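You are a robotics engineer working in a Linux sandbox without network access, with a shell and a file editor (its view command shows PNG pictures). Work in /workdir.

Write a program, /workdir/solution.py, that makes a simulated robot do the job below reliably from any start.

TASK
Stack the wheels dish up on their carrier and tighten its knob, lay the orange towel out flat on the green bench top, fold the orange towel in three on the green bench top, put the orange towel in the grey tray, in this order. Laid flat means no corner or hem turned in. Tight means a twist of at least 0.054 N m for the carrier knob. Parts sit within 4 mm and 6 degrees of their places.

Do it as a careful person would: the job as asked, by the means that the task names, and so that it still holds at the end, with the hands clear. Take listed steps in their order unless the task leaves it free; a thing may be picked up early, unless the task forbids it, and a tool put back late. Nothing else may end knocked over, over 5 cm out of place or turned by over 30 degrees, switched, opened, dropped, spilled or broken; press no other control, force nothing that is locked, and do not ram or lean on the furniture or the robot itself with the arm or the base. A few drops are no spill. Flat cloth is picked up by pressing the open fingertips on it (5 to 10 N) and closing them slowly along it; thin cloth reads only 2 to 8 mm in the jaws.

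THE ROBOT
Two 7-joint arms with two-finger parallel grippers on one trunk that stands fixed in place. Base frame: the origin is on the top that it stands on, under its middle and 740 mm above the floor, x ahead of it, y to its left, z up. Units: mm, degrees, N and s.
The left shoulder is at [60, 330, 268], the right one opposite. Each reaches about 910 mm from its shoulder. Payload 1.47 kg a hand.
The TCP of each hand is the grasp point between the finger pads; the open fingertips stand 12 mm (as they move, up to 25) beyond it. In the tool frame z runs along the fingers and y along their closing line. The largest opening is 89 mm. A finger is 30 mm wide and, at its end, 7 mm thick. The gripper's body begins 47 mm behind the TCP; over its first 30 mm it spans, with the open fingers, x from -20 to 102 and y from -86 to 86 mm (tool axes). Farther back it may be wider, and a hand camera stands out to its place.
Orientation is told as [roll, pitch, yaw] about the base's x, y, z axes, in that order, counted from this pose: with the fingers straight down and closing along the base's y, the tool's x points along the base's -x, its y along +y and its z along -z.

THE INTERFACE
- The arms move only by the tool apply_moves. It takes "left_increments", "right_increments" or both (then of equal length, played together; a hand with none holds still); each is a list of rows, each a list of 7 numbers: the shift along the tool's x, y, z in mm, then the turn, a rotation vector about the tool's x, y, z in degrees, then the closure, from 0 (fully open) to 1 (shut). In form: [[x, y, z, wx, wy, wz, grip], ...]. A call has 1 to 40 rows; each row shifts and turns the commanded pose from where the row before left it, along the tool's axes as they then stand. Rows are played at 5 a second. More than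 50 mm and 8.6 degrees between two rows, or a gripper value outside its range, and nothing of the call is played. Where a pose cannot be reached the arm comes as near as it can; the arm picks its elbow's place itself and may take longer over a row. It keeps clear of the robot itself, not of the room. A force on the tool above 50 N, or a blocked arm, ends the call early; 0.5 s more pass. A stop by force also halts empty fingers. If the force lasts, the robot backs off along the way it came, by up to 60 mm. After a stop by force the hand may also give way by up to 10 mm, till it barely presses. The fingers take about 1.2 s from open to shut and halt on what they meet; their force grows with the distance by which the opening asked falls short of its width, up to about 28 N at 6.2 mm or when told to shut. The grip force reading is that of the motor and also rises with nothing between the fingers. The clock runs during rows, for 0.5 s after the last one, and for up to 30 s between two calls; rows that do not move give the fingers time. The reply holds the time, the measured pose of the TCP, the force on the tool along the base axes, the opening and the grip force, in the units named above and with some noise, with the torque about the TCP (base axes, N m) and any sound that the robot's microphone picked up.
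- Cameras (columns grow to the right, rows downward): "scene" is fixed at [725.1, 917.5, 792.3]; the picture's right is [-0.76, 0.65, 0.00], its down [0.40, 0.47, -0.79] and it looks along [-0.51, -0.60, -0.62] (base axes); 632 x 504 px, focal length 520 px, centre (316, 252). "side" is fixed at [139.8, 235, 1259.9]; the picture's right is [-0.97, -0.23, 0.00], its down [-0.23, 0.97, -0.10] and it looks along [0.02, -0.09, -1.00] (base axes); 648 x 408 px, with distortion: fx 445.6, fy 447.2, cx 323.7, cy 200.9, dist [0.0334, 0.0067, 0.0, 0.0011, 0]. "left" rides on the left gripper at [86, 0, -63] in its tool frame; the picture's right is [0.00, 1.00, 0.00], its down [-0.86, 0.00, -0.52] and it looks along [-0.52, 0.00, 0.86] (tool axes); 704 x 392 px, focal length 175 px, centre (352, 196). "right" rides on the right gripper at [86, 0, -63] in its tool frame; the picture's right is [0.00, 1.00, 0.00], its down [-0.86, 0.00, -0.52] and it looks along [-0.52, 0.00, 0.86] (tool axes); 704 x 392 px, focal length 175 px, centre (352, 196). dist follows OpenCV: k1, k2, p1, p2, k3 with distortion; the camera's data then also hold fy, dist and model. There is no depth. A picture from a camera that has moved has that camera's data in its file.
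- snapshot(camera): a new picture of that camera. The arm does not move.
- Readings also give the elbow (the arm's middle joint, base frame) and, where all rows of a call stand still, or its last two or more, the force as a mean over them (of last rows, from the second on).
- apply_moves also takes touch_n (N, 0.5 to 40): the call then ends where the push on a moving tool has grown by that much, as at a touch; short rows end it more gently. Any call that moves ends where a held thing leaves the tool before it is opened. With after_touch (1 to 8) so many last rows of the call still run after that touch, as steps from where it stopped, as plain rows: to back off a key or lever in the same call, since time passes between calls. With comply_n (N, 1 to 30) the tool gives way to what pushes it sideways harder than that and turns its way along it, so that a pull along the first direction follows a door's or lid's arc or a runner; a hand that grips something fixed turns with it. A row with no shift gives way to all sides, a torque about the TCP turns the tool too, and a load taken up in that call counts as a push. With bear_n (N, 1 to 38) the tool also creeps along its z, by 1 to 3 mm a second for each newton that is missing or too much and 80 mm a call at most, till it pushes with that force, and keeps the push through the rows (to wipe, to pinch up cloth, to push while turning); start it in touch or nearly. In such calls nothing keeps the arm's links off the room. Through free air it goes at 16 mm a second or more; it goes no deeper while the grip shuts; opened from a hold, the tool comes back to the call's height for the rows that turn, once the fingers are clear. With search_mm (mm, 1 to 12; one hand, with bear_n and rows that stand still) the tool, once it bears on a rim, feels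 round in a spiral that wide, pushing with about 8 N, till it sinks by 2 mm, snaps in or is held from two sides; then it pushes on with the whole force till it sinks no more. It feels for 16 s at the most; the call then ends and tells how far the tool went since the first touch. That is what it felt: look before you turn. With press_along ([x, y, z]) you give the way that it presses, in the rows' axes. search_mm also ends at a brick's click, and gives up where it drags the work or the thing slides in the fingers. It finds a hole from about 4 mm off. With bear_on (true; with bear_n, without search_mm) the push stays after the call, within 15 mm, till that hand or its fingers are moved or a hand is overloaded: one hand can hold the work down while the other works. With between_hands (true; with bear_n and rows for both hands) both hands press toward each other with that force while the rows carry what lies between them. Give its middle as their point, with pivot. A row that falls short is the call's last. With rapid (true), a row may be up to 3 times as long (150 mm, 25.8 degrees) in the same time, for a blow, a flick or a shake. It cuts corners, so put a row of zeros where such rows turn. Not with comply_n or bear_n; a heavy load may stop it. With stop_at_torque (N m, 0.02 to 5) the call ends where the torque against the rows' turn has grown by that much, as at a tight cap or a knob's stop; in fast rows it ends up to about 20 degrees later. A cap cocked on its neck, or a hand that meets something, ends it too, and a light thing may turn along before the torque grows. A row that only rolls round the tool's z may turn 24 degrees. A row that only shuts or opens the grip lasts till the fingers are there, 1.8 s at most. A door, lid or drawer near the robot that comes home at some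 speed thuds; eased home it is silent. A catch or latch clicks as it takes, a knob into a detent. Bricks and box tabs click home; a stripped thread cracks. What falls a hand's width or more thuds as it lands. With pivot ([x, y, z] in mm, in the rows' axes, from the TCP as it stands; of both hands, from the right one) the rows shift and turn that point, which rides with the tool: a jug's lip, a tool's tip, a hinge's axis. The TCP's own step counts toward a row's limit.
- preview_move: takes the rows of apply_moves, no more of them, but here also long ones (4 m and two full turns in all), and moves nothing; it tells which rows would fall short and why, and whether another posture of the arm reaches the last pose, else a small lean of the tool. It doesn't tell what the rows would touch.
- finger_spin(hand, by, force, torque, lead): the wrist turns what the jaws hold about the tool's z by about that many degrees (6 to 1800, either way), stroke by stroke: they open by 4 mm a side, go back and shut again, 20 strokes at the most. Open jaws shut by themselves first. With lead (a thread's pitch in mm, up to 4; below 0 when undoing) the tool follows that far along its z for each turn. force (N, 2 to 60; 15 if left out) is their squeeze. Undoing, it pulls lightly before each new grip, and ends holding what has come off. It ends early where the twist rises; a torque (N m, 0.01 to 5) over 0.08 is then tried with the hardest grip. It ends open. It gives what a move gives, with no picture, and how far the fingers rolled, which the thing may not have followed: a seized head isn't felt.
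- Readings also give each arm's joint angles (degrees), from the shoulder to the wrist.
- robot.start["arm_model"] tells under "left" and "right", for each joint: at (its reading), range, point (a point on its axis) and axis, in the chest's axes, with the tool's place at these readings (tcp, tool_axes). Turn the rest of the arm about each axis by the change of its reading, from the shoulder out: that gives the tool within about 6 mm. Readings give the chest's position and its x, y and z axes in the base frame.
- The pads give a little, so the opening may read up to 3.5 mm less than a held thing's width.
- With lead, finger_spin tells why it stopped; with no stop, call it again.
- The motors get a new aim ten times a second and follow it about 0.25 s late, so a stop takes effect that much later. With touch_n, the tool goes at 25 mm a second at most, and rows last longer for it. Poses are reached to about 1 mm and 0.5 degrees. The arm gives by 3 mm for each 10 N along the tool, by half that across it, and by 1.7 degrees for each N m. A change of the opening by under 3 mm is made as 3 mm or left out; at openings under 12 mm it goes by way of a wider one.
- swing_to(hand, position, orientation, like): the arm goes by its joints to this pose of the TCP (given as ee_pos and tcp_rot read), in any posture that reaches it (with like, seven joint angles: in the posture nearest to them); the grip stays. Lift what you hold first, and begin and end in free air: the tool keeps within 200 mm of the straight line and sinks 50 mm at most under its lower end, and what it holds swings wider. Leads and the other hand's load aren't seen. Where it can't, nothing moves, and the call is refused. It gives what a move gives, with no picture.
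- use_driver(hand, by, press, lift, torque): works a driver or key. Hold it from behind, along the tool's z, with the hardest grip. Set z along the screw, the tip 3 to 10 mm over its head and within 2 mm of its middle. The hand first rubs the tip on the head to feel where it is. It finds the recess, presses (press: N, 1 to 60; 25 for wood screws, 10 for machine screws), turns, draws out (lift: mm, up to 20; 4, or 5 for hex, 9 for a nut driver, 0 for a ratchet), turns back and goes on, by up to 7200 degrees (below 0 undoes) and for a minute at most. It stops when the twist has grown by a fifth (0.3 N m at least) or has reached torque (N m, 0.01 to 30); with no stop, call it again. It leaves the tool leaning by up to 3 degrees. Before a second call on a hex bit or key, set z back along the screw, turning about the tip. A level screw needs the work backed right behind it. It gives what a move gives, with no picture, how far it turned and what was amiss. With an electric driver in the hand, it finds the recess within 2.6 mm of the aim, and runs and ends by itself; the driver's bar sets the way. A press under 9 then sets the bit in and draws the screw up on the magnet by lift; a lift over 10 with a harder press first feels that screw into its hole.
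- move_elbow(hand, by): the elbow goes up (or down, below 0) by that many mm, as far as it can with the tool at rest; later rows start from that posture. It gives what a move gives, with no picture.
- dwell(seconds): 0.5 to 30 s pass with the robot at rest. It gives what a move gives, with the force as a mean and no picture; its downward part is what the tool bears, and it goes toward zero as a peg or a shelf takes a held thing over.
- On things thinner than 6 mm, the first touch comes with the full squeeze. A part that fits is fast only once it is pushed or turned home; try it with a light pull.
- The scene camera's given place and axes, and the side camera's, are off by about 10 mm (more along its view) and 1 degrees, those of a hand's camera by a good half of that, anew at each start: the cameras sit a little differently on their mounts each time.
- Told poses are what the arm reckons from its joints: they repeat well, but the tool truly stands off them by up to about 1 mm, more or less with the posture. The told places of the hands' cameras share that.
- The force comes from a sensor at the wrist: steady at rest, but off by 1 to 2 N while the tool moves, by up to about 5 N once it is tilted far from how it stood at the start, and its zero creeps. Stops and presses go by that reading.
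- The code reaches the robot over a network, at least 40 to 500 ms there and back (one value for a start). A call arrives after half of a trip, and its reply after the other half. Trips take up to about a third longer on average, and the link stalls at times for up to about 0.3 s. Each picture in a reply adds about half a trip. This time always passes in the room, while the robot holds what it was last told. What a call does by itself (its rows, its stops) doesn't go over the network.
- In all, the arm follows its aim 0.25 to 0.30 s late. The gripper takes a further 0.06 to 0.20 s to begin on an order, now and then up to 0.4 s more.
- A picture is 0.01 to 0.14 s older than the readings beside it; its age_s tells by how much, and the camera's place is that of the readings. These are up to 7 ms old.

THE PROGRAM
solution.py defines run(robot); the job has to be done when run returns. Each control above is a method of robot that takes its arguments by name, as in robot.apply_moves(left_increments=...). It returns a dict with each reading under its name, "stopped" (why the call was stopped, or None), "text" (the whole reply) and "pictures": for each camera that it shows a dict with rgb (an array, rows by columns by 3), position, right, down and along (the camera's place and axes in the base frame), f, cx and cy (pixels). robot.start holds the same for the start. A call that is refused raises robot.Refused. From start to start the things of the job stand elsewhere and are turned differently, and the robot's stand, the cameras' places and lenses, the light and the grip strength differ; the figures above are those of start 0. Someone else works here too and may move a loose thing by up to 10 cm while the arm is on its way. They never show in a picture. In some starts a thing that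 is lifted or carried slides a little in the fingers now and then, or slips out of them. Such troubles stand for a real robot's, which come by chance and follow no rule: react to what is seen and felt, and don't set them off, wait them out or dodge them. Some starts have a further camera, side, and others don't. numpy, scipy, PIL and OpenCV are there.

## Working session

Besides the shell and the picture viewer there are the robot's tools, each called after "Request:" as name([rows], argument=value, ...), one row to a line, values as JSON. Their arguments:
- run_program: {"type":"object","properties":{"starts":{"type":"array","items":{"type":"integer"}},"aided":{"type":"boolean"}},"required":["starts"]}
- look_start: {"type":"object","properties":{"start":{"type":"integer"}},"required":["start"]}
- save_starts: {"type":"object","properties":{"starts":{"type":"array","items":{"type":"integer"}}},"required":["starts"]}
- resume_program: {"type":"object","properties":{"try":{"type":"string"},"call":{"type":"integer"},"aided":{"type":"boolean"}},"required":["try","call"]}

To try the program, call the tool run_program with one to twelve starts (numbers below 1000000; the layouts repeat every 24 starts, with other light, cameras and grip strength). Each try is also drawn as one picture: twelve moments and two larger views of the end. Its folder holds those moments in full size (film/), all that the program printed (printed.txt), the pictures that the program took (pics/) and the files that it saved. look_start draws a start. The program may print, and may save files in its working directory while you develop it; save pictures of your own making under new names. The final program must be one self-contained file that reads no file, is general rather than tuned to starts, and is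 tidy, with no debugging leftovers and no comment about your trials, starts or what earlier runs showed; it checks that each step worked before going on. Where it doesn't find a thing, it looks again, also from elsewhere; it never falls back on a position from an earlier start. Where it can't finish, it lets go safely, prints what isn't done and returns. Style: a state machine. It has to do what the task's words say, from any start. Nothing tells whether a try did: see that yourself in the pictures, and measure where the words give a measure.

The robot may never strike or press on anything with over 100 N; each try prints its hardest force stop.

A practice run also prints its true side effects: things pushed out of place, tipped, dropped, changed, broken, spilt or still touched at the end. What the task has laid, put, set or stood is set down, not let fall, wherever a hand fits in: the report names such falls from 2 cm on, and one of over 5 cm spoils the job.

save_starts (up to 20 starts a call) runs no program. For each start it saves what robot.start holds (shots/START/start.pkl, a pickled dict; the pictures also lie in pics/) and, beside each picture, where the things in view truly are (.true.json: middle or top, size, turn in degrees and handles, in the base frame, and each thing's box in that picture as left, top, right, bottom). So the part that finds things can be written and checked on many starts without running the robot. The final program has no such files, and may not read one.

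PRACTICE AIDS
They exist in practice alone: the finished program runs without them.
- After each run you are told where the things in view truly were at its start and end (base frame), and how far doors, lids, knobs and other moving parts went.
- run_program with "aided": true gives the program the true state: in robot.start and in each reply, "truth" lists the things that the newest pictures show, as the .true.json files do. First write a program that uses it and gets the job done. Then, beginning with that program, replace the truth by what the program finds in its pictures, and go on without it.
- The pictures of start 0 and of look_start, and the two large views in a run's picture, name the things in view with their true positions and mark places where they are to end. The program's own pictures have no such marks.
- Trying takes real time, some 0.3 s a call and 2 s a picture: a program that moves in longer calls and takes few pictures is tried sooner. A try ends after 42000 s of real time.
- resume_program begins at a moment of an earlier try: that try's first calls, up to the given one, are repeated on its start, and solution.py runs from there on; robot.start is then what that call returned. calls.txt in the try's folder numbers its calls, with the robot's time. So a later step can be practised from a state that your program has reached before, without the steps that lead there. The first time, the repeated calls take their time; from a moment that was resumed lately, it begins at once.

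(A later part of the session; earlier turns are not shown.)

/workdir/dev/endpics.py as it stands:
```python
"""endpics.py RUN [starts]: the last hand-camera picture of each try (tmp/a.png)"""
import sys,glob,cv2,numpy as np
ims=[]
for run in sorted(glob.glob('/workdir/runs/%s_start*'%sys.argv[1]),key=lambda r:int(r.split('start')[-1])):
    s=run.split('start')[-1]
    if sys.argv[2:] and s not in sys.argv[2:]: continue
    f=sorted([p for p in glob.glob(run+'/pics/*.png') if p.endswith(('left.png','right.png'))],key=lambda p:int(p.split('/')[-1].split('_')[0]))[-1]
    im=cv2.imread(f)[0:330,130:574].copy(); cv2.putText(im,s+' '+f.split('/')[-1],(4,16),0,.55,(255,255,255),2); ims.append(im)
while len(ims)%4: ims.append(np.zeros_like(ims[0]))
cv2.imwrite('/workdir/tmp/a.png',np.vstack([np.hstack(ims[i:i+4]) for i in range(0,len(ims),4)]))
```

View /workdir/tmp/a.png

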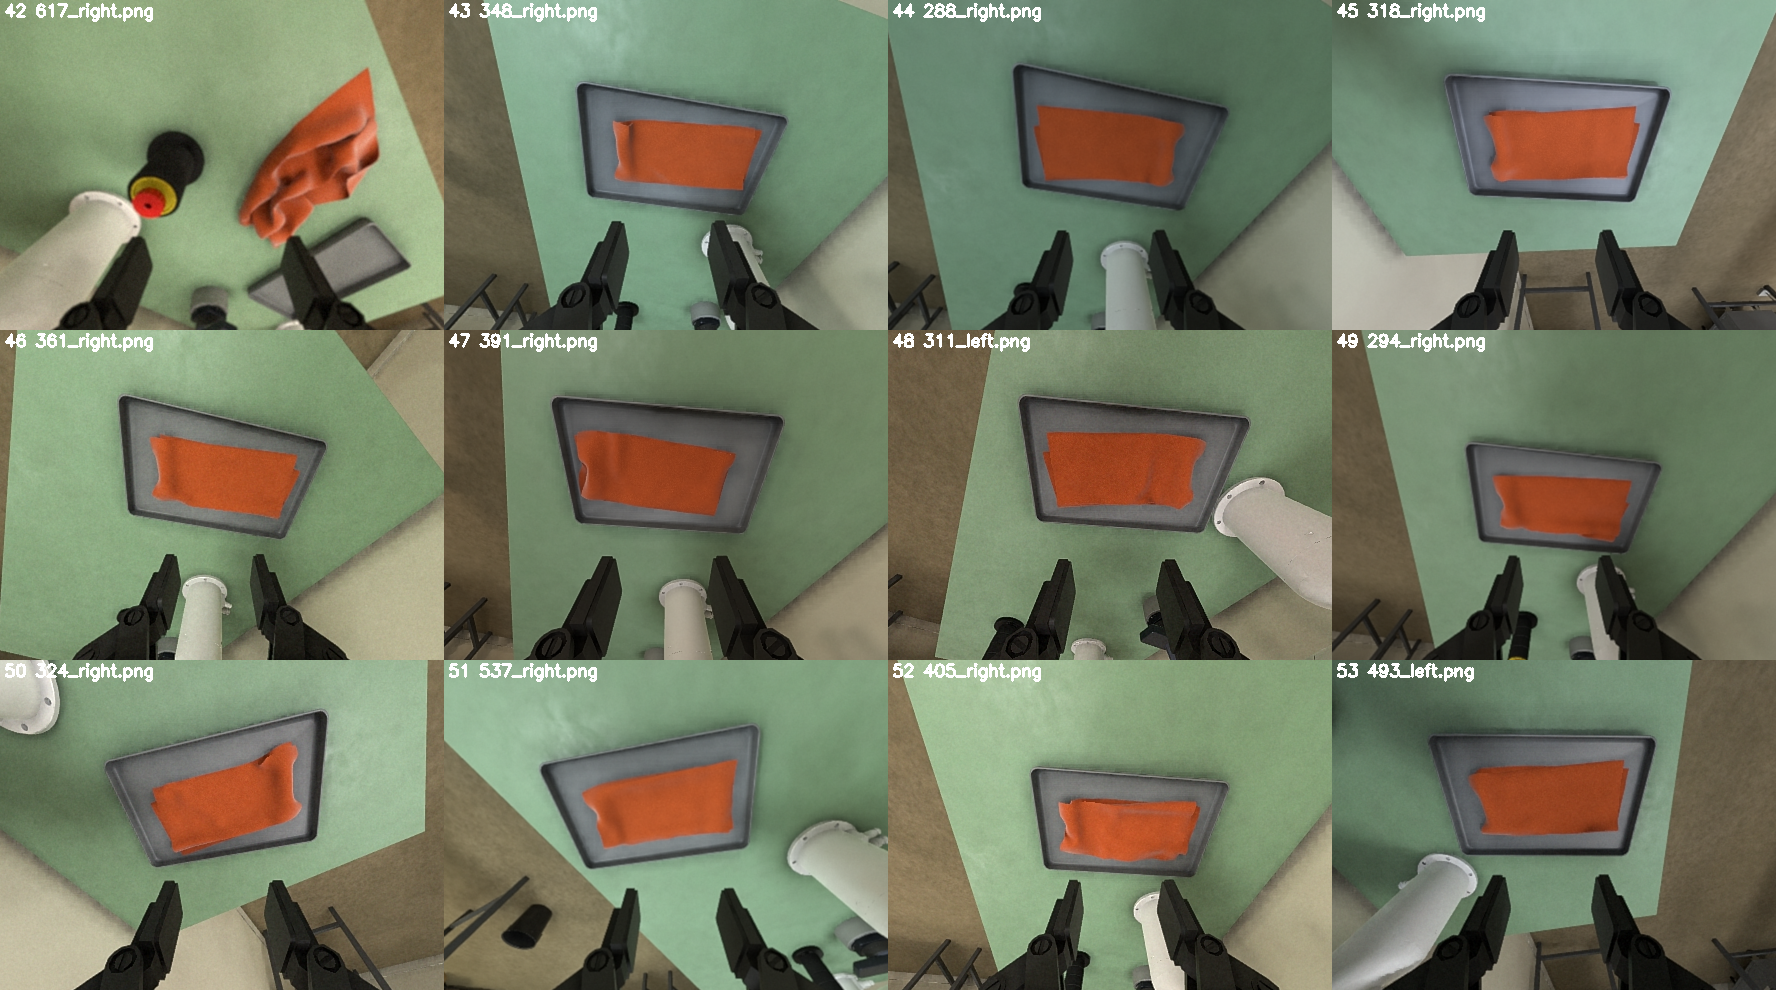

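Request:
run_program(starts=[54,55,56,57,58,59,60,61,62,63,64,65], aided=false)

```text
start 54: the program ran to its end; ended at 1821 s after 814 calls; force stops 0; side effects: none; picture: runs/056_start54/film.png
truly, at the start (base frame, mm): wheel carrier middle [316.0, -64.0, 64.0], turned 119.0 degrees; dish wheel middle [203.0, -95.0, 13.0], turned -18.0 degrees; dish wheel middle [483.0, 16.0, 13.0], turned -170.0 degrees; dish wheel middle [454.0, 152.0, 13.0], turned 39.0 degrees; dish wheel middle [293.0, 79.0, 13.0], turned 39.0 degrees; carrier knob middle [249.0, 165.0, 9.0], turned -73.0 degrees; orange towel middle [316.0, -301.0, 17.0], its own corners [[248.0, -391.0, 1.0], [211.0, -280.0, 1.0], [451.0, -271.0, 3.0], [395.0, -421.0, 1.0]], 40% lying open; grey tray top [223.0, -555.0, 4.0], turned 104.0 degrees; grey tray middle [223.0, -555.0, 13.0], turned 104.0 degrees
truly, at the end (base frame, mm): wheel carrier middle [315.0, -63.0, 64.0], turned 109.0 degrees; dish wheel middle [315.0, -62.0, 27.0], turned -29.0 degrees; dish wheel middle [315.0, -62.0, 79.0], turned 180.0 degrees; dish wheel middle [315.0, -62.0, 105.0], turned 29.0 degrees; dish wheel middle [315.0, -62.0, 53.0], turned 28.0 degrees; carrier knob middle [315.0, -63.0, 126.0], turned 144.0 degrees; orange towel middle [204.0, -575.0, 10.0], its own corners [[66.0, -549.0, 14.0], [311.0, -497.0, 16.0], [337.0, -566.0, 5.0], [100.0, -652.0, 5.0]], 35% lying open; green bench top top [180.0, -220.0, 0.0], turned 90.0 degrees; grey tray top [202.0, -567.0, 4.0], turned 104.0 degrees; grey tray middle [202.0, -567.0, 13.0], turned 104.0 degrees
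SCOOP_TOWEL: a layer of the towel slipped out
The job is done.

start 55: the program ran to its end; ended at 1223 s after 521 calls; force stops 0; side effects: none; picture: runs/056_start55/film.png
truly, at the start (base frame, mm): wheel carrier middle [419.0, 278.0, 64.0], turned 156.0 degrees; dish wheel middle [319.0, 76.0, 13.0], turned 172.0 degrees; dish wheel middle [163.0, 77.0, 13.0], turned 6.0 degrees; dish wheel middle [258.0, 315.0, 13.0], turned -42.0 degrees; dish wheel middle [229.0, 216.0, 13.0], turned 127.0 degrees; carrier knob middle [441.0, 116.0, 9.0], turned 95.0 degrees; orange towel middle [344.0, -176.0, 13.0], its own corners [[296.0, -246.0, 1.0], [262.0, -158.0, 1.0], [496.0, -143.0, 4.0], [399.0, -209.0, 9.0]], 38% lying open; green bench top top [180.0, -120.0, 0.0], turned 90.0 degrees; grey tray top [315.0, -448.0, 4.0], turned 116.0 degrees; grey tray middle [315.0, -448.0, 13.0], turned 116.0 degrees
truly, at the end (base frame, mm): wheel carrier middle [422.0, 371.0, 64.0], turned 139.0 degrees; dish wheel middle [422.0, 371.0, 79.0], turned 155.0 degrees; dish wheel middle [422.0, 371.0, 105.0], turned -7.0 degrees; dish wheel middle [422.0, 371.0, 27.0], turned -59.0 degrees; dish wheel middle [422.0, 371.0, 53.0], turned 110.0 degrees; carrier knob middle [422.0, 371.0, 126.0], turned 35.0 degrees; orange towel middle [322.0, -436.0, 9.0], its own corners [[443.0, -434.0, 5.0], [203.0, -506.0, 13.0], [194.0, -446.0, 12.0], [404.0, -335.0, 9.0]], 36% lying open; green bench top top [180.0, -120.0, 0.0], turned 90.0 degrees; grey tray top [320.0, -447.0, 4.0], turned 116.0 degrees; grey tray middle [320.0, -447.0, 13.0], turned 116.0 degrees
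SMOOTH_TOWEL: an arm fell short
The job is done.

start 56: the program ran to its end; ended at 669 s after 322 calls; force stops 0; side effects: none; picture: runs/056_start56/film.png
truly, at the start (base frame, mm): wheel carrier middle [385.0, 269.0, 64.0], turned 102.0 degrees; dish wheel middle [173.0, 243.0, 13.0], turned -146.0 degrees; dish wheel middle [397.0, 411.0, 13.0], turned -78.0 degrees; dish wheel middle [203.0, 357.0, 13.0], turned 71.0 degrees; dish wheel middle [274.0, 103.0, 13.0], turned -97.0 degrees; carrier knob middle [153.0, 171.0, 9.0], turned -180.0 degrees; orange towel middle [339.0, -73.0, 14.0], its own corners [[258.0, -155.0, 4.0], [234.0, -62.0, 1.0], [480.0, -51.0, 1.0], [414.0, -189.0, 1.0]], 43% lying open; green bench top top [180.0, -20.0, 0.0], turned 90.0 degrees; grey tray top [332.0, -366.0, 4.0], turned 82.0 degrees; grey tray middle [332.0, -366.0, 13.0], turned 82.0 degrees
truly, at the end (base frame, mm): wheel carrier middle [385.0, 270.0, 64.0], turned 89.0 degrees; dish wheel middle [385.0, 270.0, 105.0], turned -159.0 degrees; dish wheel middle [385.0, 270.0, 27.0], turned -89.0 degrees; dish wheel middle [386.0, 270.0, 79.0], turned 58.0 degrees; dish wheel middle [385.0, 270.0, 53.0], turned -110.0 degrees; carrier knob middle [385.0, 270.0, 126.0], turned -11.0 degrees; orange towel middle [338.0, -367.0, 10.0], its own corners [[454.0, -428.0, 19.0], [207.0, -403.0, 12.0], [226.0, -297.0, 5.0], [478.0, -334.0, 7.0]], 34% lying open; green bench top top [180.0, -20.0, 0.0], turned 90.0 degrees; grey tray top [332.0, -366.0, 4.0], turned 82.0 degrees; grey tray middle [332.0, -366.0, 13.0], turned 82.0 degrees
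PICK_PART: the knob is not where it was
The job is done.

start 57: the program ran to its end; ended at 1770 s after 886 calls; force stops 0; side effects: none; picture: runs/056_start57/film.png
truly, at the start (base frame, mm): wheel carrier middle [344.0, 340.0, 64.0], turned -38.0 degrees; dish wheel middle [314.0, 104.0, 13.0], turned -18.0 degrees; dish wheel middle [501.0, 162.0, 13.0], turned -23.0 degrees; dish wheel middle [461.0, 73.0, 13.0], turned 79.0 degrees; dish wheel middle [215.0, 207.0, 13.0], turned 64.0 degrees; carrier knob middle [248.0, 19.0, 9.0], turned 81.0 degrees; orange towel middle [301.0, -174.0, 16.0], its own corners [[257.0, -247.0, 1.0], [229.0, -150.0, 1.0], [427.0, -162.0, 1.0], [375.0, -291.0, 1.0]], 37% lying open; green bench top top [180.0, -120.0, 0.0], turned 90.0 degrees; grey tray top [303.0, -460.0, 4.0], turned 77.0 degrees; grey tray middle [303.0, -460.0, 13.0], turned 77.0 degrees
truly, at the end (base frame, mm): wheel carrier middle [344.0, 338.0, 64.0], turned -63.0 degrees; dish wheel middle [344.0, 338.0, 79.0], turned -43.0 degrees; dish wheel middle [344.0, 337.0, 53.0], turned -48.0 degrees; dish wheel middle [344.0, 337.0, 105.0], turned 52.0 degrees; dish wheel middle [344.0, 338.0, 27.0], turned 50.0 degrees; carrier knob middle [344.0, 338.0, 126.0], turned 91.0 degrees; orange towel middle [460.0, 23.0, 7.0], its own corners [[519.0, -102.0, 1.0], [490.0, 104.0, 1.0], [405.0, 136.0, 22.0], [384.0, -83.0, 5.0]], 33% lying open; green bench top top [180.0, -120.0, 0.0], turned 90.0 degrees; grey tray top [303.0, -460.0, 4.0], turned 77.0 degrees; grey tray middle [303.0, -460.0, 13.0], turned 77.0 degrees
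BRING_OVER_ROD: stopped in row 18 (left hand): the held thing left the tool; the commanded pose is now the measured one
SCOOP_TOWEL: a layer of the towel slipped out
LAY_TOWEL: an arm fell short
Not done: put the towel in the tray

start 58: the program ran to its end; ended at 927 s after 410 calls; force stops 0; side effects: none; picture: runs/056_start58/film.png
truly, at the start (base frame, mm): wheel carrier middle [314.0, -74.0, 64.0], turned 18.0 degrees; dish wheel middle [460.0, -14.0, 13.0], turned -151.0 degrees; dish wheel middle [161.0, 174.0, 13.0], turned -10.0 degrees; dish wheel middle [311.0, 78.0, 13.0], turned -50.0 degrees; dish wheel middle [83.0, 80.0, 13.0], turned 122.0 degrees; carrier knob middle [406.0, 182.0, 9.0], turned -40.0 degrees; orange towel middle [340.0, -302.0, 17.0], its own corners [[316.0, -372.0, 1.0], [247.0, -277.0, 1.0], [495.0, -272.0, 1.0], [403.0, -429.0, 14.0]], 36% lying open; green bench top top [180.0, -220.0, 0.0], turned 90.0 degrees; grey tray top [308.0, -615.0, 4.0], turned 111.0 degrees; grey tray middle [308.0, -615.0, 13.0], turned 111.0 degrees
truly, at the end (base frame, mm): wheel carrier middle [314.0, -75.0, 64.0], turned 4.0 degrees; dish wheel middle [314.0, -75.0, 53.0], turned -165.0 degrees; dish wheel middle [314.0, -75.0, 79.0], turned -21.0 degrees; dish wheel middle [314.0, -75.0, 27.0], turned -65.0 degrees; dish wheel middle [313.0, -75.0, 105.0], turned 109.0 degrees; carrier knob middle [314.0, -75.0, 126.0], turned 32.0 degrees; orange towel middle [317.0, -610.0, 10.0], its own corners [[447.0, -615.0, 5.0], [231.0, -713.0, 5.0], [186.0, -610.0, 6.0], [413.0, -505.0, 5.0]], 35% lying open; green bench top top [180.0, -220.0, 0.0], turned 90.0 degrees; grey tray top [308.0, -615.0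, 4.0], turned 111.0 degrees; grey tray middle [308.0, -615.0, 13.0], turned 111.0 degrees
LIFT_TOWEL: the towel slipped out
The job is done.

start 59: the program ran to its end; ended at 629 s after 295 calls; force stops 0; side effects: none; picture: runs/056_start59/film.png
truly, at the start (base frame, mm): wheel carrier middle [249.0, 117.0, 64.0], turned 16.0 degrees; dish wheel middle [402.0, -63.0, 13.0], turned -66.0 degrees; dish wheel middle [501.0, -50.0, 13.0], turned -68.0 degrees; dish wheel middle [407.0, 137.0, 13.0], turned -153.0 degrees; dish wheel middle [153.0, -79.0, 13.0], turned -120.0 degrees; carrier knob middle [401.0, 17.0, 9.0], turned 52.0 degrees; orange towel middle [350.0, -312.0, 13.0], its own corners [[299.0, -372.0, 1.0], [263.0, -274.0, 1.0], [523.0, -273.0, 1.0], [393.0, -444.0, 1.0]], 44% lying open; green bench top top [180.0, -220.0, 0.0], turned 90.0 degrees; grey tray top [220.0, -606.0, 4.0], turned 68.0 degrees; grey tray middle [220.0, -606.0, 13.0], turned 68.0 degrees
truly, at the end (base frame, mm): wheel carrier middle [299.0, 83.0, 64.0], turned -7.0 degrees; dish wheel middle [299.0, 83.0, 53.0], turned -86.0 degrees; dish wheel middle [299.0, 83.0, 105.0], turned -88.0 degrees; dish wheel middle [298.0, 83.0, 27.0], turned -172.0 degrees; dish wheel middle [299.0, 83.0, 79.0], turned -139.0 degrees; carrier knob middle [299.0, 83.0, 126.0], turned 160.0 degrees; orange towel middle [228.0, -612.0, 9.0], its own corners [[140.0, -504.0, 5.0], [329.0, -621.0, 5.0], [319.0, -688.0, 5.0], [103.0, -622.0, 7.0]], 33% lying open; green bench top top [180.0, -220.0, 0.0], turned 90.0 degrees; grey tray top [231.0, -614.0, 4.0], turned 68.0 degrees; grey tray middle [231.0, -614.0, 13.0], turned 68.0 degrees
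The job is done.

start 60: the program ran to its end; ended at 642 s after 341 calls; force stops 0; side effects: none; picture: runs/056_start60/film.png
truly, at the start (base frame, mm): wheel carrier middle [103.0, -188.0, 64.0], turned 147.0 degrees; dish wheel middle [487.0, 12.0, 13.0], turned 143.0 degrees; dish wheel middle [351.0, 277.0, 13.0], turned 60.0 degrees; dish wheel middle [467.0, 114.0, 13.0], turned 1.0 degrees; dish wheel middle [203.0, 97.0, 13.0], turned -126.0 degrees; carrier knob middle [321.0, -97.0, 9.0], turned -14.0 degrees; orange towel middle [350.0, -281.0, 14.0], its own corners [[249.0, -380.0, 1.0], [257.0, -306.0, 1.0], [497.0, -196.0, 1.0], [455.0, -385.0, 1.0]], 43% lying open; green bench top top [180.0, -220.0, 0.0], turned 90.0 degrees; grey tray top [204.0, -606.0, 4.0], turned 105.0 degrees; grey tray middle [204.0, -606.0, 13.0], turned 105.0 degrees
truly, at the end (base frame, mm): wheel carrier middle [104.0, -188.0, 64.0], turned 144.0 degrees; dish wheel middle [104.0, -189.0, 53.0], turned 136.0 degrees; dish wheel middle [104.0, -189.0, 105.0], turned 58.0 degrees; dish wheel middle [104.0, -188.0, 79.0], turned -21.0 degrees; dish wheel middle [104.0, -188.0, 27.0], turned -127.0 degrees; carrier knob middle [104.0, -188.0, 126.0], turned -2.0 degrees; orange towel middle [212.0, -609.0, 8.0], its own corners [[78.0, -594.0, 13.0], [310.0, -516.0, 17.0], [350.0, -619.0, 5.0], [109.0, -691.0, 5.0]], 34% lying open; green bench top top [180.0, -220.0, 0.0], turned 90.0 degrees; grey tray top [204.0, -607.0, 4.0], turned 105.0 degrees; grey tray middle [204.0, -607.0, 13.0], turned 105.0 degrees
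BRING_OVER_ROD: stopped in row 7 (left hand): the held thing left the tool; the commanded pose is now the measured one
The job is done.

start 61: the program ran to its end; ended at 497 s after 285 calls; force stops 0; side effects: none; picture: runs/056_start61/film.png
truly, at the start (base frame, mm): wheel carrier middle [464.0, 24.0, 64.0], turned -158.0 degrees; dish wheel middle [441.0, 208.0, 13.0], turned -109.0 degrees; dish wheel middle [149.0, 162.0, 13.0], turned 136.0 degrees; dish wheel middle [165.0, -70.0, 13.0], turned -64.0 degrees; dish wheel middle [280.0, 218.0, 13.0], turned -10.0 degrees; carrier knob middle [306.0, 1.0, 9.0], turned -109.0 degrees; orange towel middle [285.0, -279.0, 18.0], its own corners [[206.0, -377.0, 1.0], [206.0, -268.0, 1.0], [430.0, -231.0, 2.0], [366.0, -371.0, 2.0]], 34% lying open; green bench top top [180.0, -220.0, 0.0], turned 90.0 degrees; grey tray top [334.0, -504.0, 4.0], turned 79.0 degrees; grey tray middle [334.0, -504.0, 13.0], turned 79.0 degrees
truly, at the end (base frame, mm): wheel carrier middle [463.0, 25.0, 64.0], turned 179.0 degrees; dish wheel middle [463.0, 25.0, 27.0], turned -133.0 degrees; dish wheel middle [464.0, 25.0, 105.0], turned 114.0 degrees; dish wheel middle [464.0, 25.0, 79.0], turned -84.0 degrees; dish wheel middle [464.0, 25.0, 53.0], turned -34.0 degrees; carrier knob middle [463.0, 25.0, 126.0], turned 60.0 degrees; orange towel middle [370.0, -505.0, 9.0], its own corners [[247.0, -431.0, 5.0], [496.0, -476.0, 5.0], [477.0, -584.0, 15.0], [238.0, -519.0, 18.0]], 34% lying open; green bench top top [180.0, -220.0, 0.0], turned 90.0 degrees; grey tray top [362.0, -515.0, 4.0], turned 79.0 degrees; grey tray middle [362.0, -515.0, 13.0], turned 79.0 degrees
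The job is done.

start 62: the program ran to its end; ended at 665 s after 294 calls; force stops 0; side effects: none; picture: runs/056_start62/film.png
truly, at the start (base frame, mm): wheel carrier middle [204.0, -80.0, 64.0], turned 125.0 degrees; dish wheel middle [389.0, 33.0, 13.0], turned -143.0 degrees; dish wheel middle [485.0, 49.0, 13.0], turned 61.0 degrees; dish wheel middle [103.0, 46.0, 13.0], turned 128.0 degrees; dish wheel middle [202.0, 193.0, 13.0], turned 82.0 degrees; carrier knob middle [350.0, 205.0, 9.0], turned 18.0 degrees; orange towel middle [266.0, -286.0, 15.0], its own corners [[221.0, -344.0, 1.0], [170.0, -252.0, 1.0], [435.0, -252.0, 1.0], [299.0, -427.0, 1.0]], 42% lying open; green bench top top [180.0, -220.0, 0.0], turned 90.0 degrees; grey tray top [302.0, -620.0, 4.0], turned 63.0 degrees; grey tray middle [302.0, -620.0, 13.0], turned 63.0 degrees
truly, at the end (base frame, mm): wheel carrier middle [203.0, -80.0, 64.0], turned 109.0 degrees; dish wheel middle [203.0, -80.0, 27.0], turned -138.0 degrees; dish wheel middle [203.0, -80.0, 79.0], turned 44.0 degrees; dish wheel middle [204.0, -79.0, 105.0], turned 112.0 degrees; dish wheel middle [203.0, -79.0, 53.0], turned 66.0 degrees; carrier knob middle [203.0, -80.0, 126.0], turned 89.0 degrees; orange towel middle [303.0, -610.0, 8.0], its own corners [[220.0, -499.0, 5.0], [437.0, -621.0, 20.0], [397.0, -707.0, 5.0], [165.0, -605.0, 5.0]], 34% lying open; green bench top top [180.0, -220.0, 0.0], turned 90.0 degrees; grey tray top [302.0, -620.0, 4.0], turned 63.0 degrees; grey tray middle [302.0, -620.0, 13.0], turned 63.0 degrees
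The job is done.

start 63: the program ran to its end; ended at 457 s after 245 calls; force stops 0; side effects: none; picture: runs/056_start63/film.png
truly, at the start (base frame, mm): wheel carrier middle [371.0, 210.0, 64.0], turned -95.0 degrees; dish wheel middle [263.0, 99.0, 13.0], turned 64.0 degrees; dish wheel middle [417.0, 39.0, 13.0], turned -107.0 degrees; dish wheel middle [47.0, 112.0, 13.0], turned -126.0 degrees; dish wheel middle [147.0, 8.0, 13.0], turned 47.0 degrees; carrier knob middle [229.0, 25.0, 9.0], turned -174.0 degrees; orange towel middle [313.0, -204.0, 17.0], its own corners [[302.0, -294.0, 1.0], [219.0, -233.0, 1.0], [415.0, -74.0, 1.0], [402.0, -297.0, 1.0]], 39% lying open; green bench top top [180.0, -120.0, 0.0], turned 90.0 degrees; grey tray top [333.0, -469.0, 4.0], turned 106.0 degrees; grey tray middle [333.0, -469.0, 13.0], turned 106.0 degrees
truly, at the end (base frame, mm): wheel carrier middle [373.0, 211.0, 64.0], turned -111.0 degrees; dish wheel middle [373.0, 211.0, 27.0], turned 48.0 degrees; dish wheel middle [373.0, 211.0, 53.0], turned -124.0 degrees; dish wheel middle [373.0, 211.0, 105.0], turned -180.0 degrees; dish wheel middle [373.0, 211.0, 79.0], turned 31.0 degrees; carrier knob middle [373.0, 211.0, 126.0], turned 36.0 degrees; orange towel middle [333.0, -469.0, 8.0], its own corners [[192.0, -455.0, 7.0], [436.0, -379.0, 8.0], [452.0, -490.0, 7.0], [237.0, -565.0, 5.0]], 33% lying open; green bench top top [180.0, -120.0, 0.0], turned 90.0 degrees; grey tray top [333.0, -469.0, 4.0], turned 106.0 degrees; grey tray middle [333.0, -469.0, 13.0], turned 106.0 degrees
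The job is done.

start 64: the program ran to its end; ended at 1241 s after 499 calls; force stops 0; side effects: none; picture: runs/056_start64/film.png
truly, at the start (base frame, mm): wheel carrier middle [274.0, 118.0, 64.0], turned 174.0 degrees; dish wheel middle [376.0, 146.0, 13.0], turned 117.0 degrees; dish wheel middle [111.0, 148.0, 13.0], turned 115.0 degrees; dish wheel middle [391.0, 258.0, 13.0], turned 171.0 degrees; dish wheel middle [235.0, 271.0, 13.0], turned 29.0 degrees; carrier knob middle [305.0, 295.0, 9.0], turned -177.0 degrees; orange towel middle [272.0, -52.0, 18.0], its own corners [[221.0, -162.0, 23.0], [183.0, -71.0, 1.0], [388.0, 66.0, 1.0], [327.0, -77.0, 3.0]], 38% lying open; green bench top top [180.0, -20.0, 0.0], turned 90.0 degrees; grey tray top [336.0, -381.0, 4.0], turned 94.0 degrees; grey tray middle [336.0, -381.0, 13.0], turned 94.0 degrees
truly, at the end (base frame, mm): wheel carrier middle [273.0, 118.0, 64.0], turned 160.0 degrees; dish wheel middle [273.0, 118.0, 27.0], turned 137.0 degrees; dish wheel middle [272.0, 118.0, 105.0], turned 102.0 degrees; dish wheel middle [272.0, 118.0, 79.0], turned 157.0 degrees; dish wheel middle [273.0, 118.0, 53.0], turned 15.0 degrees; carrier knob middle [273.0, 118.0, 126.0], turned -15.0 degrees; orange towel middle [334.0, -394.0, 9.0], its own corners [[201.0, -356.0, 5.0], [456.0, -356.0, 5.0], [465.0, -437.0, 10.0], [227.0, -442.0, 34.0]], 33% lying open; green bench top top [180.0, -20.0, 0.0], turned 90.0 degrees; grey tray top [336.0, -381.0, 4.0], turned 94.0 degrees; grey tray middle [336.0, -381.0, 13.0], turned 94.0 degrees
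The job is done.

start 65: the program ran to its end; ended at 953 s after 441 calls; force stops 0; side effects: none; picture: runs/056_start65/film.png
truly, at the start (base frame, mm): wheel carrier middle [243.0, 199.0, 64.0], turned -69.0 degrees; dish wheel middle [124.0, 443.0, 13.0], turned 173.0 degrees; dish wheel middle [435.0, 227.0, 13.0], turned 37.0 degrees; dish wheel middle [260.0, 397.0, 13.0], turned 84.0 degrees; dish wheel middle [351.0, 328.0, 13.0], turned 2.0 degrees; carrier knob middle [138.0, 192.0, 9.0], turned -94.0 degrees; orange towel middle [278.0, -47.0, 19.0], its own corners [[225.0, -120.0, 1.0], [178.0, -27.0, 1.0], [440.0, -18.0, 1.0], [314.0, -175.0, 30.0]], 35% lying open; green bench top top [180.0, -20.0, 0.0], turned 90.0 degrees; grey tray top [329.0, -264.0, 4.0], turned 96.0 degrees; grey tray middle [329.0, -264.0, 13.0], turned 96.0 degrees
truly, at the end (base frame, mm): wheel carrier middle [242.0, 200.0, 64.0], turned -68.0 degrees; dish wheel middle [242.0, 201.0, 105.0], turned 142.0 degrees; dish wheel middle [242.0, 199.0, 53.0], turned 39.0 degrees; dish wheel middle [243.0, 200.0, 79.0], turned -8.0 degrees; dish wheel middle [241.0, 200.0, 27.0], turned -160.0 degrees; carrier knob middle [242.0, 200.0, 126.0], turned 68.0 degrees; orange towel middle [329.0, -277.0, 9.0], its own corners [[455.0, -329.0, 5.0], [235.0, -333.0, 5.0], [206.0, -222.0, 24.0], [447.0, -214.0, 11.0]], 32% lying open; green bench top top [180.0, -20.0, 0.0], turned 90.0 degrees; grey tray top [329.0, -264.0, 4.0], turned 96.0 degrees; grey tray middle [329.0, -264.0, 13.0], turned 96.0 degrees
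The job is done.
```

```bash
cd /workdir && python3 dev/endpics.py 056 && cat runs/056_start57/printed.txt && wc -l runs/056_start57/calls.txt && ls runs/056_start57/pics/*.png | wc -l
```

```text
BRING_OVER_ROD: stopped in row 18 (left hand): the held thing left the tool; the commanded pose is now the measured one
SCOOP_TOWEL: a layer of the towel slipped out
LAY_TOWEL: an arm fell short
Not done: put the towel in the tray
886 runs/056_start57/calls.txt
164
```

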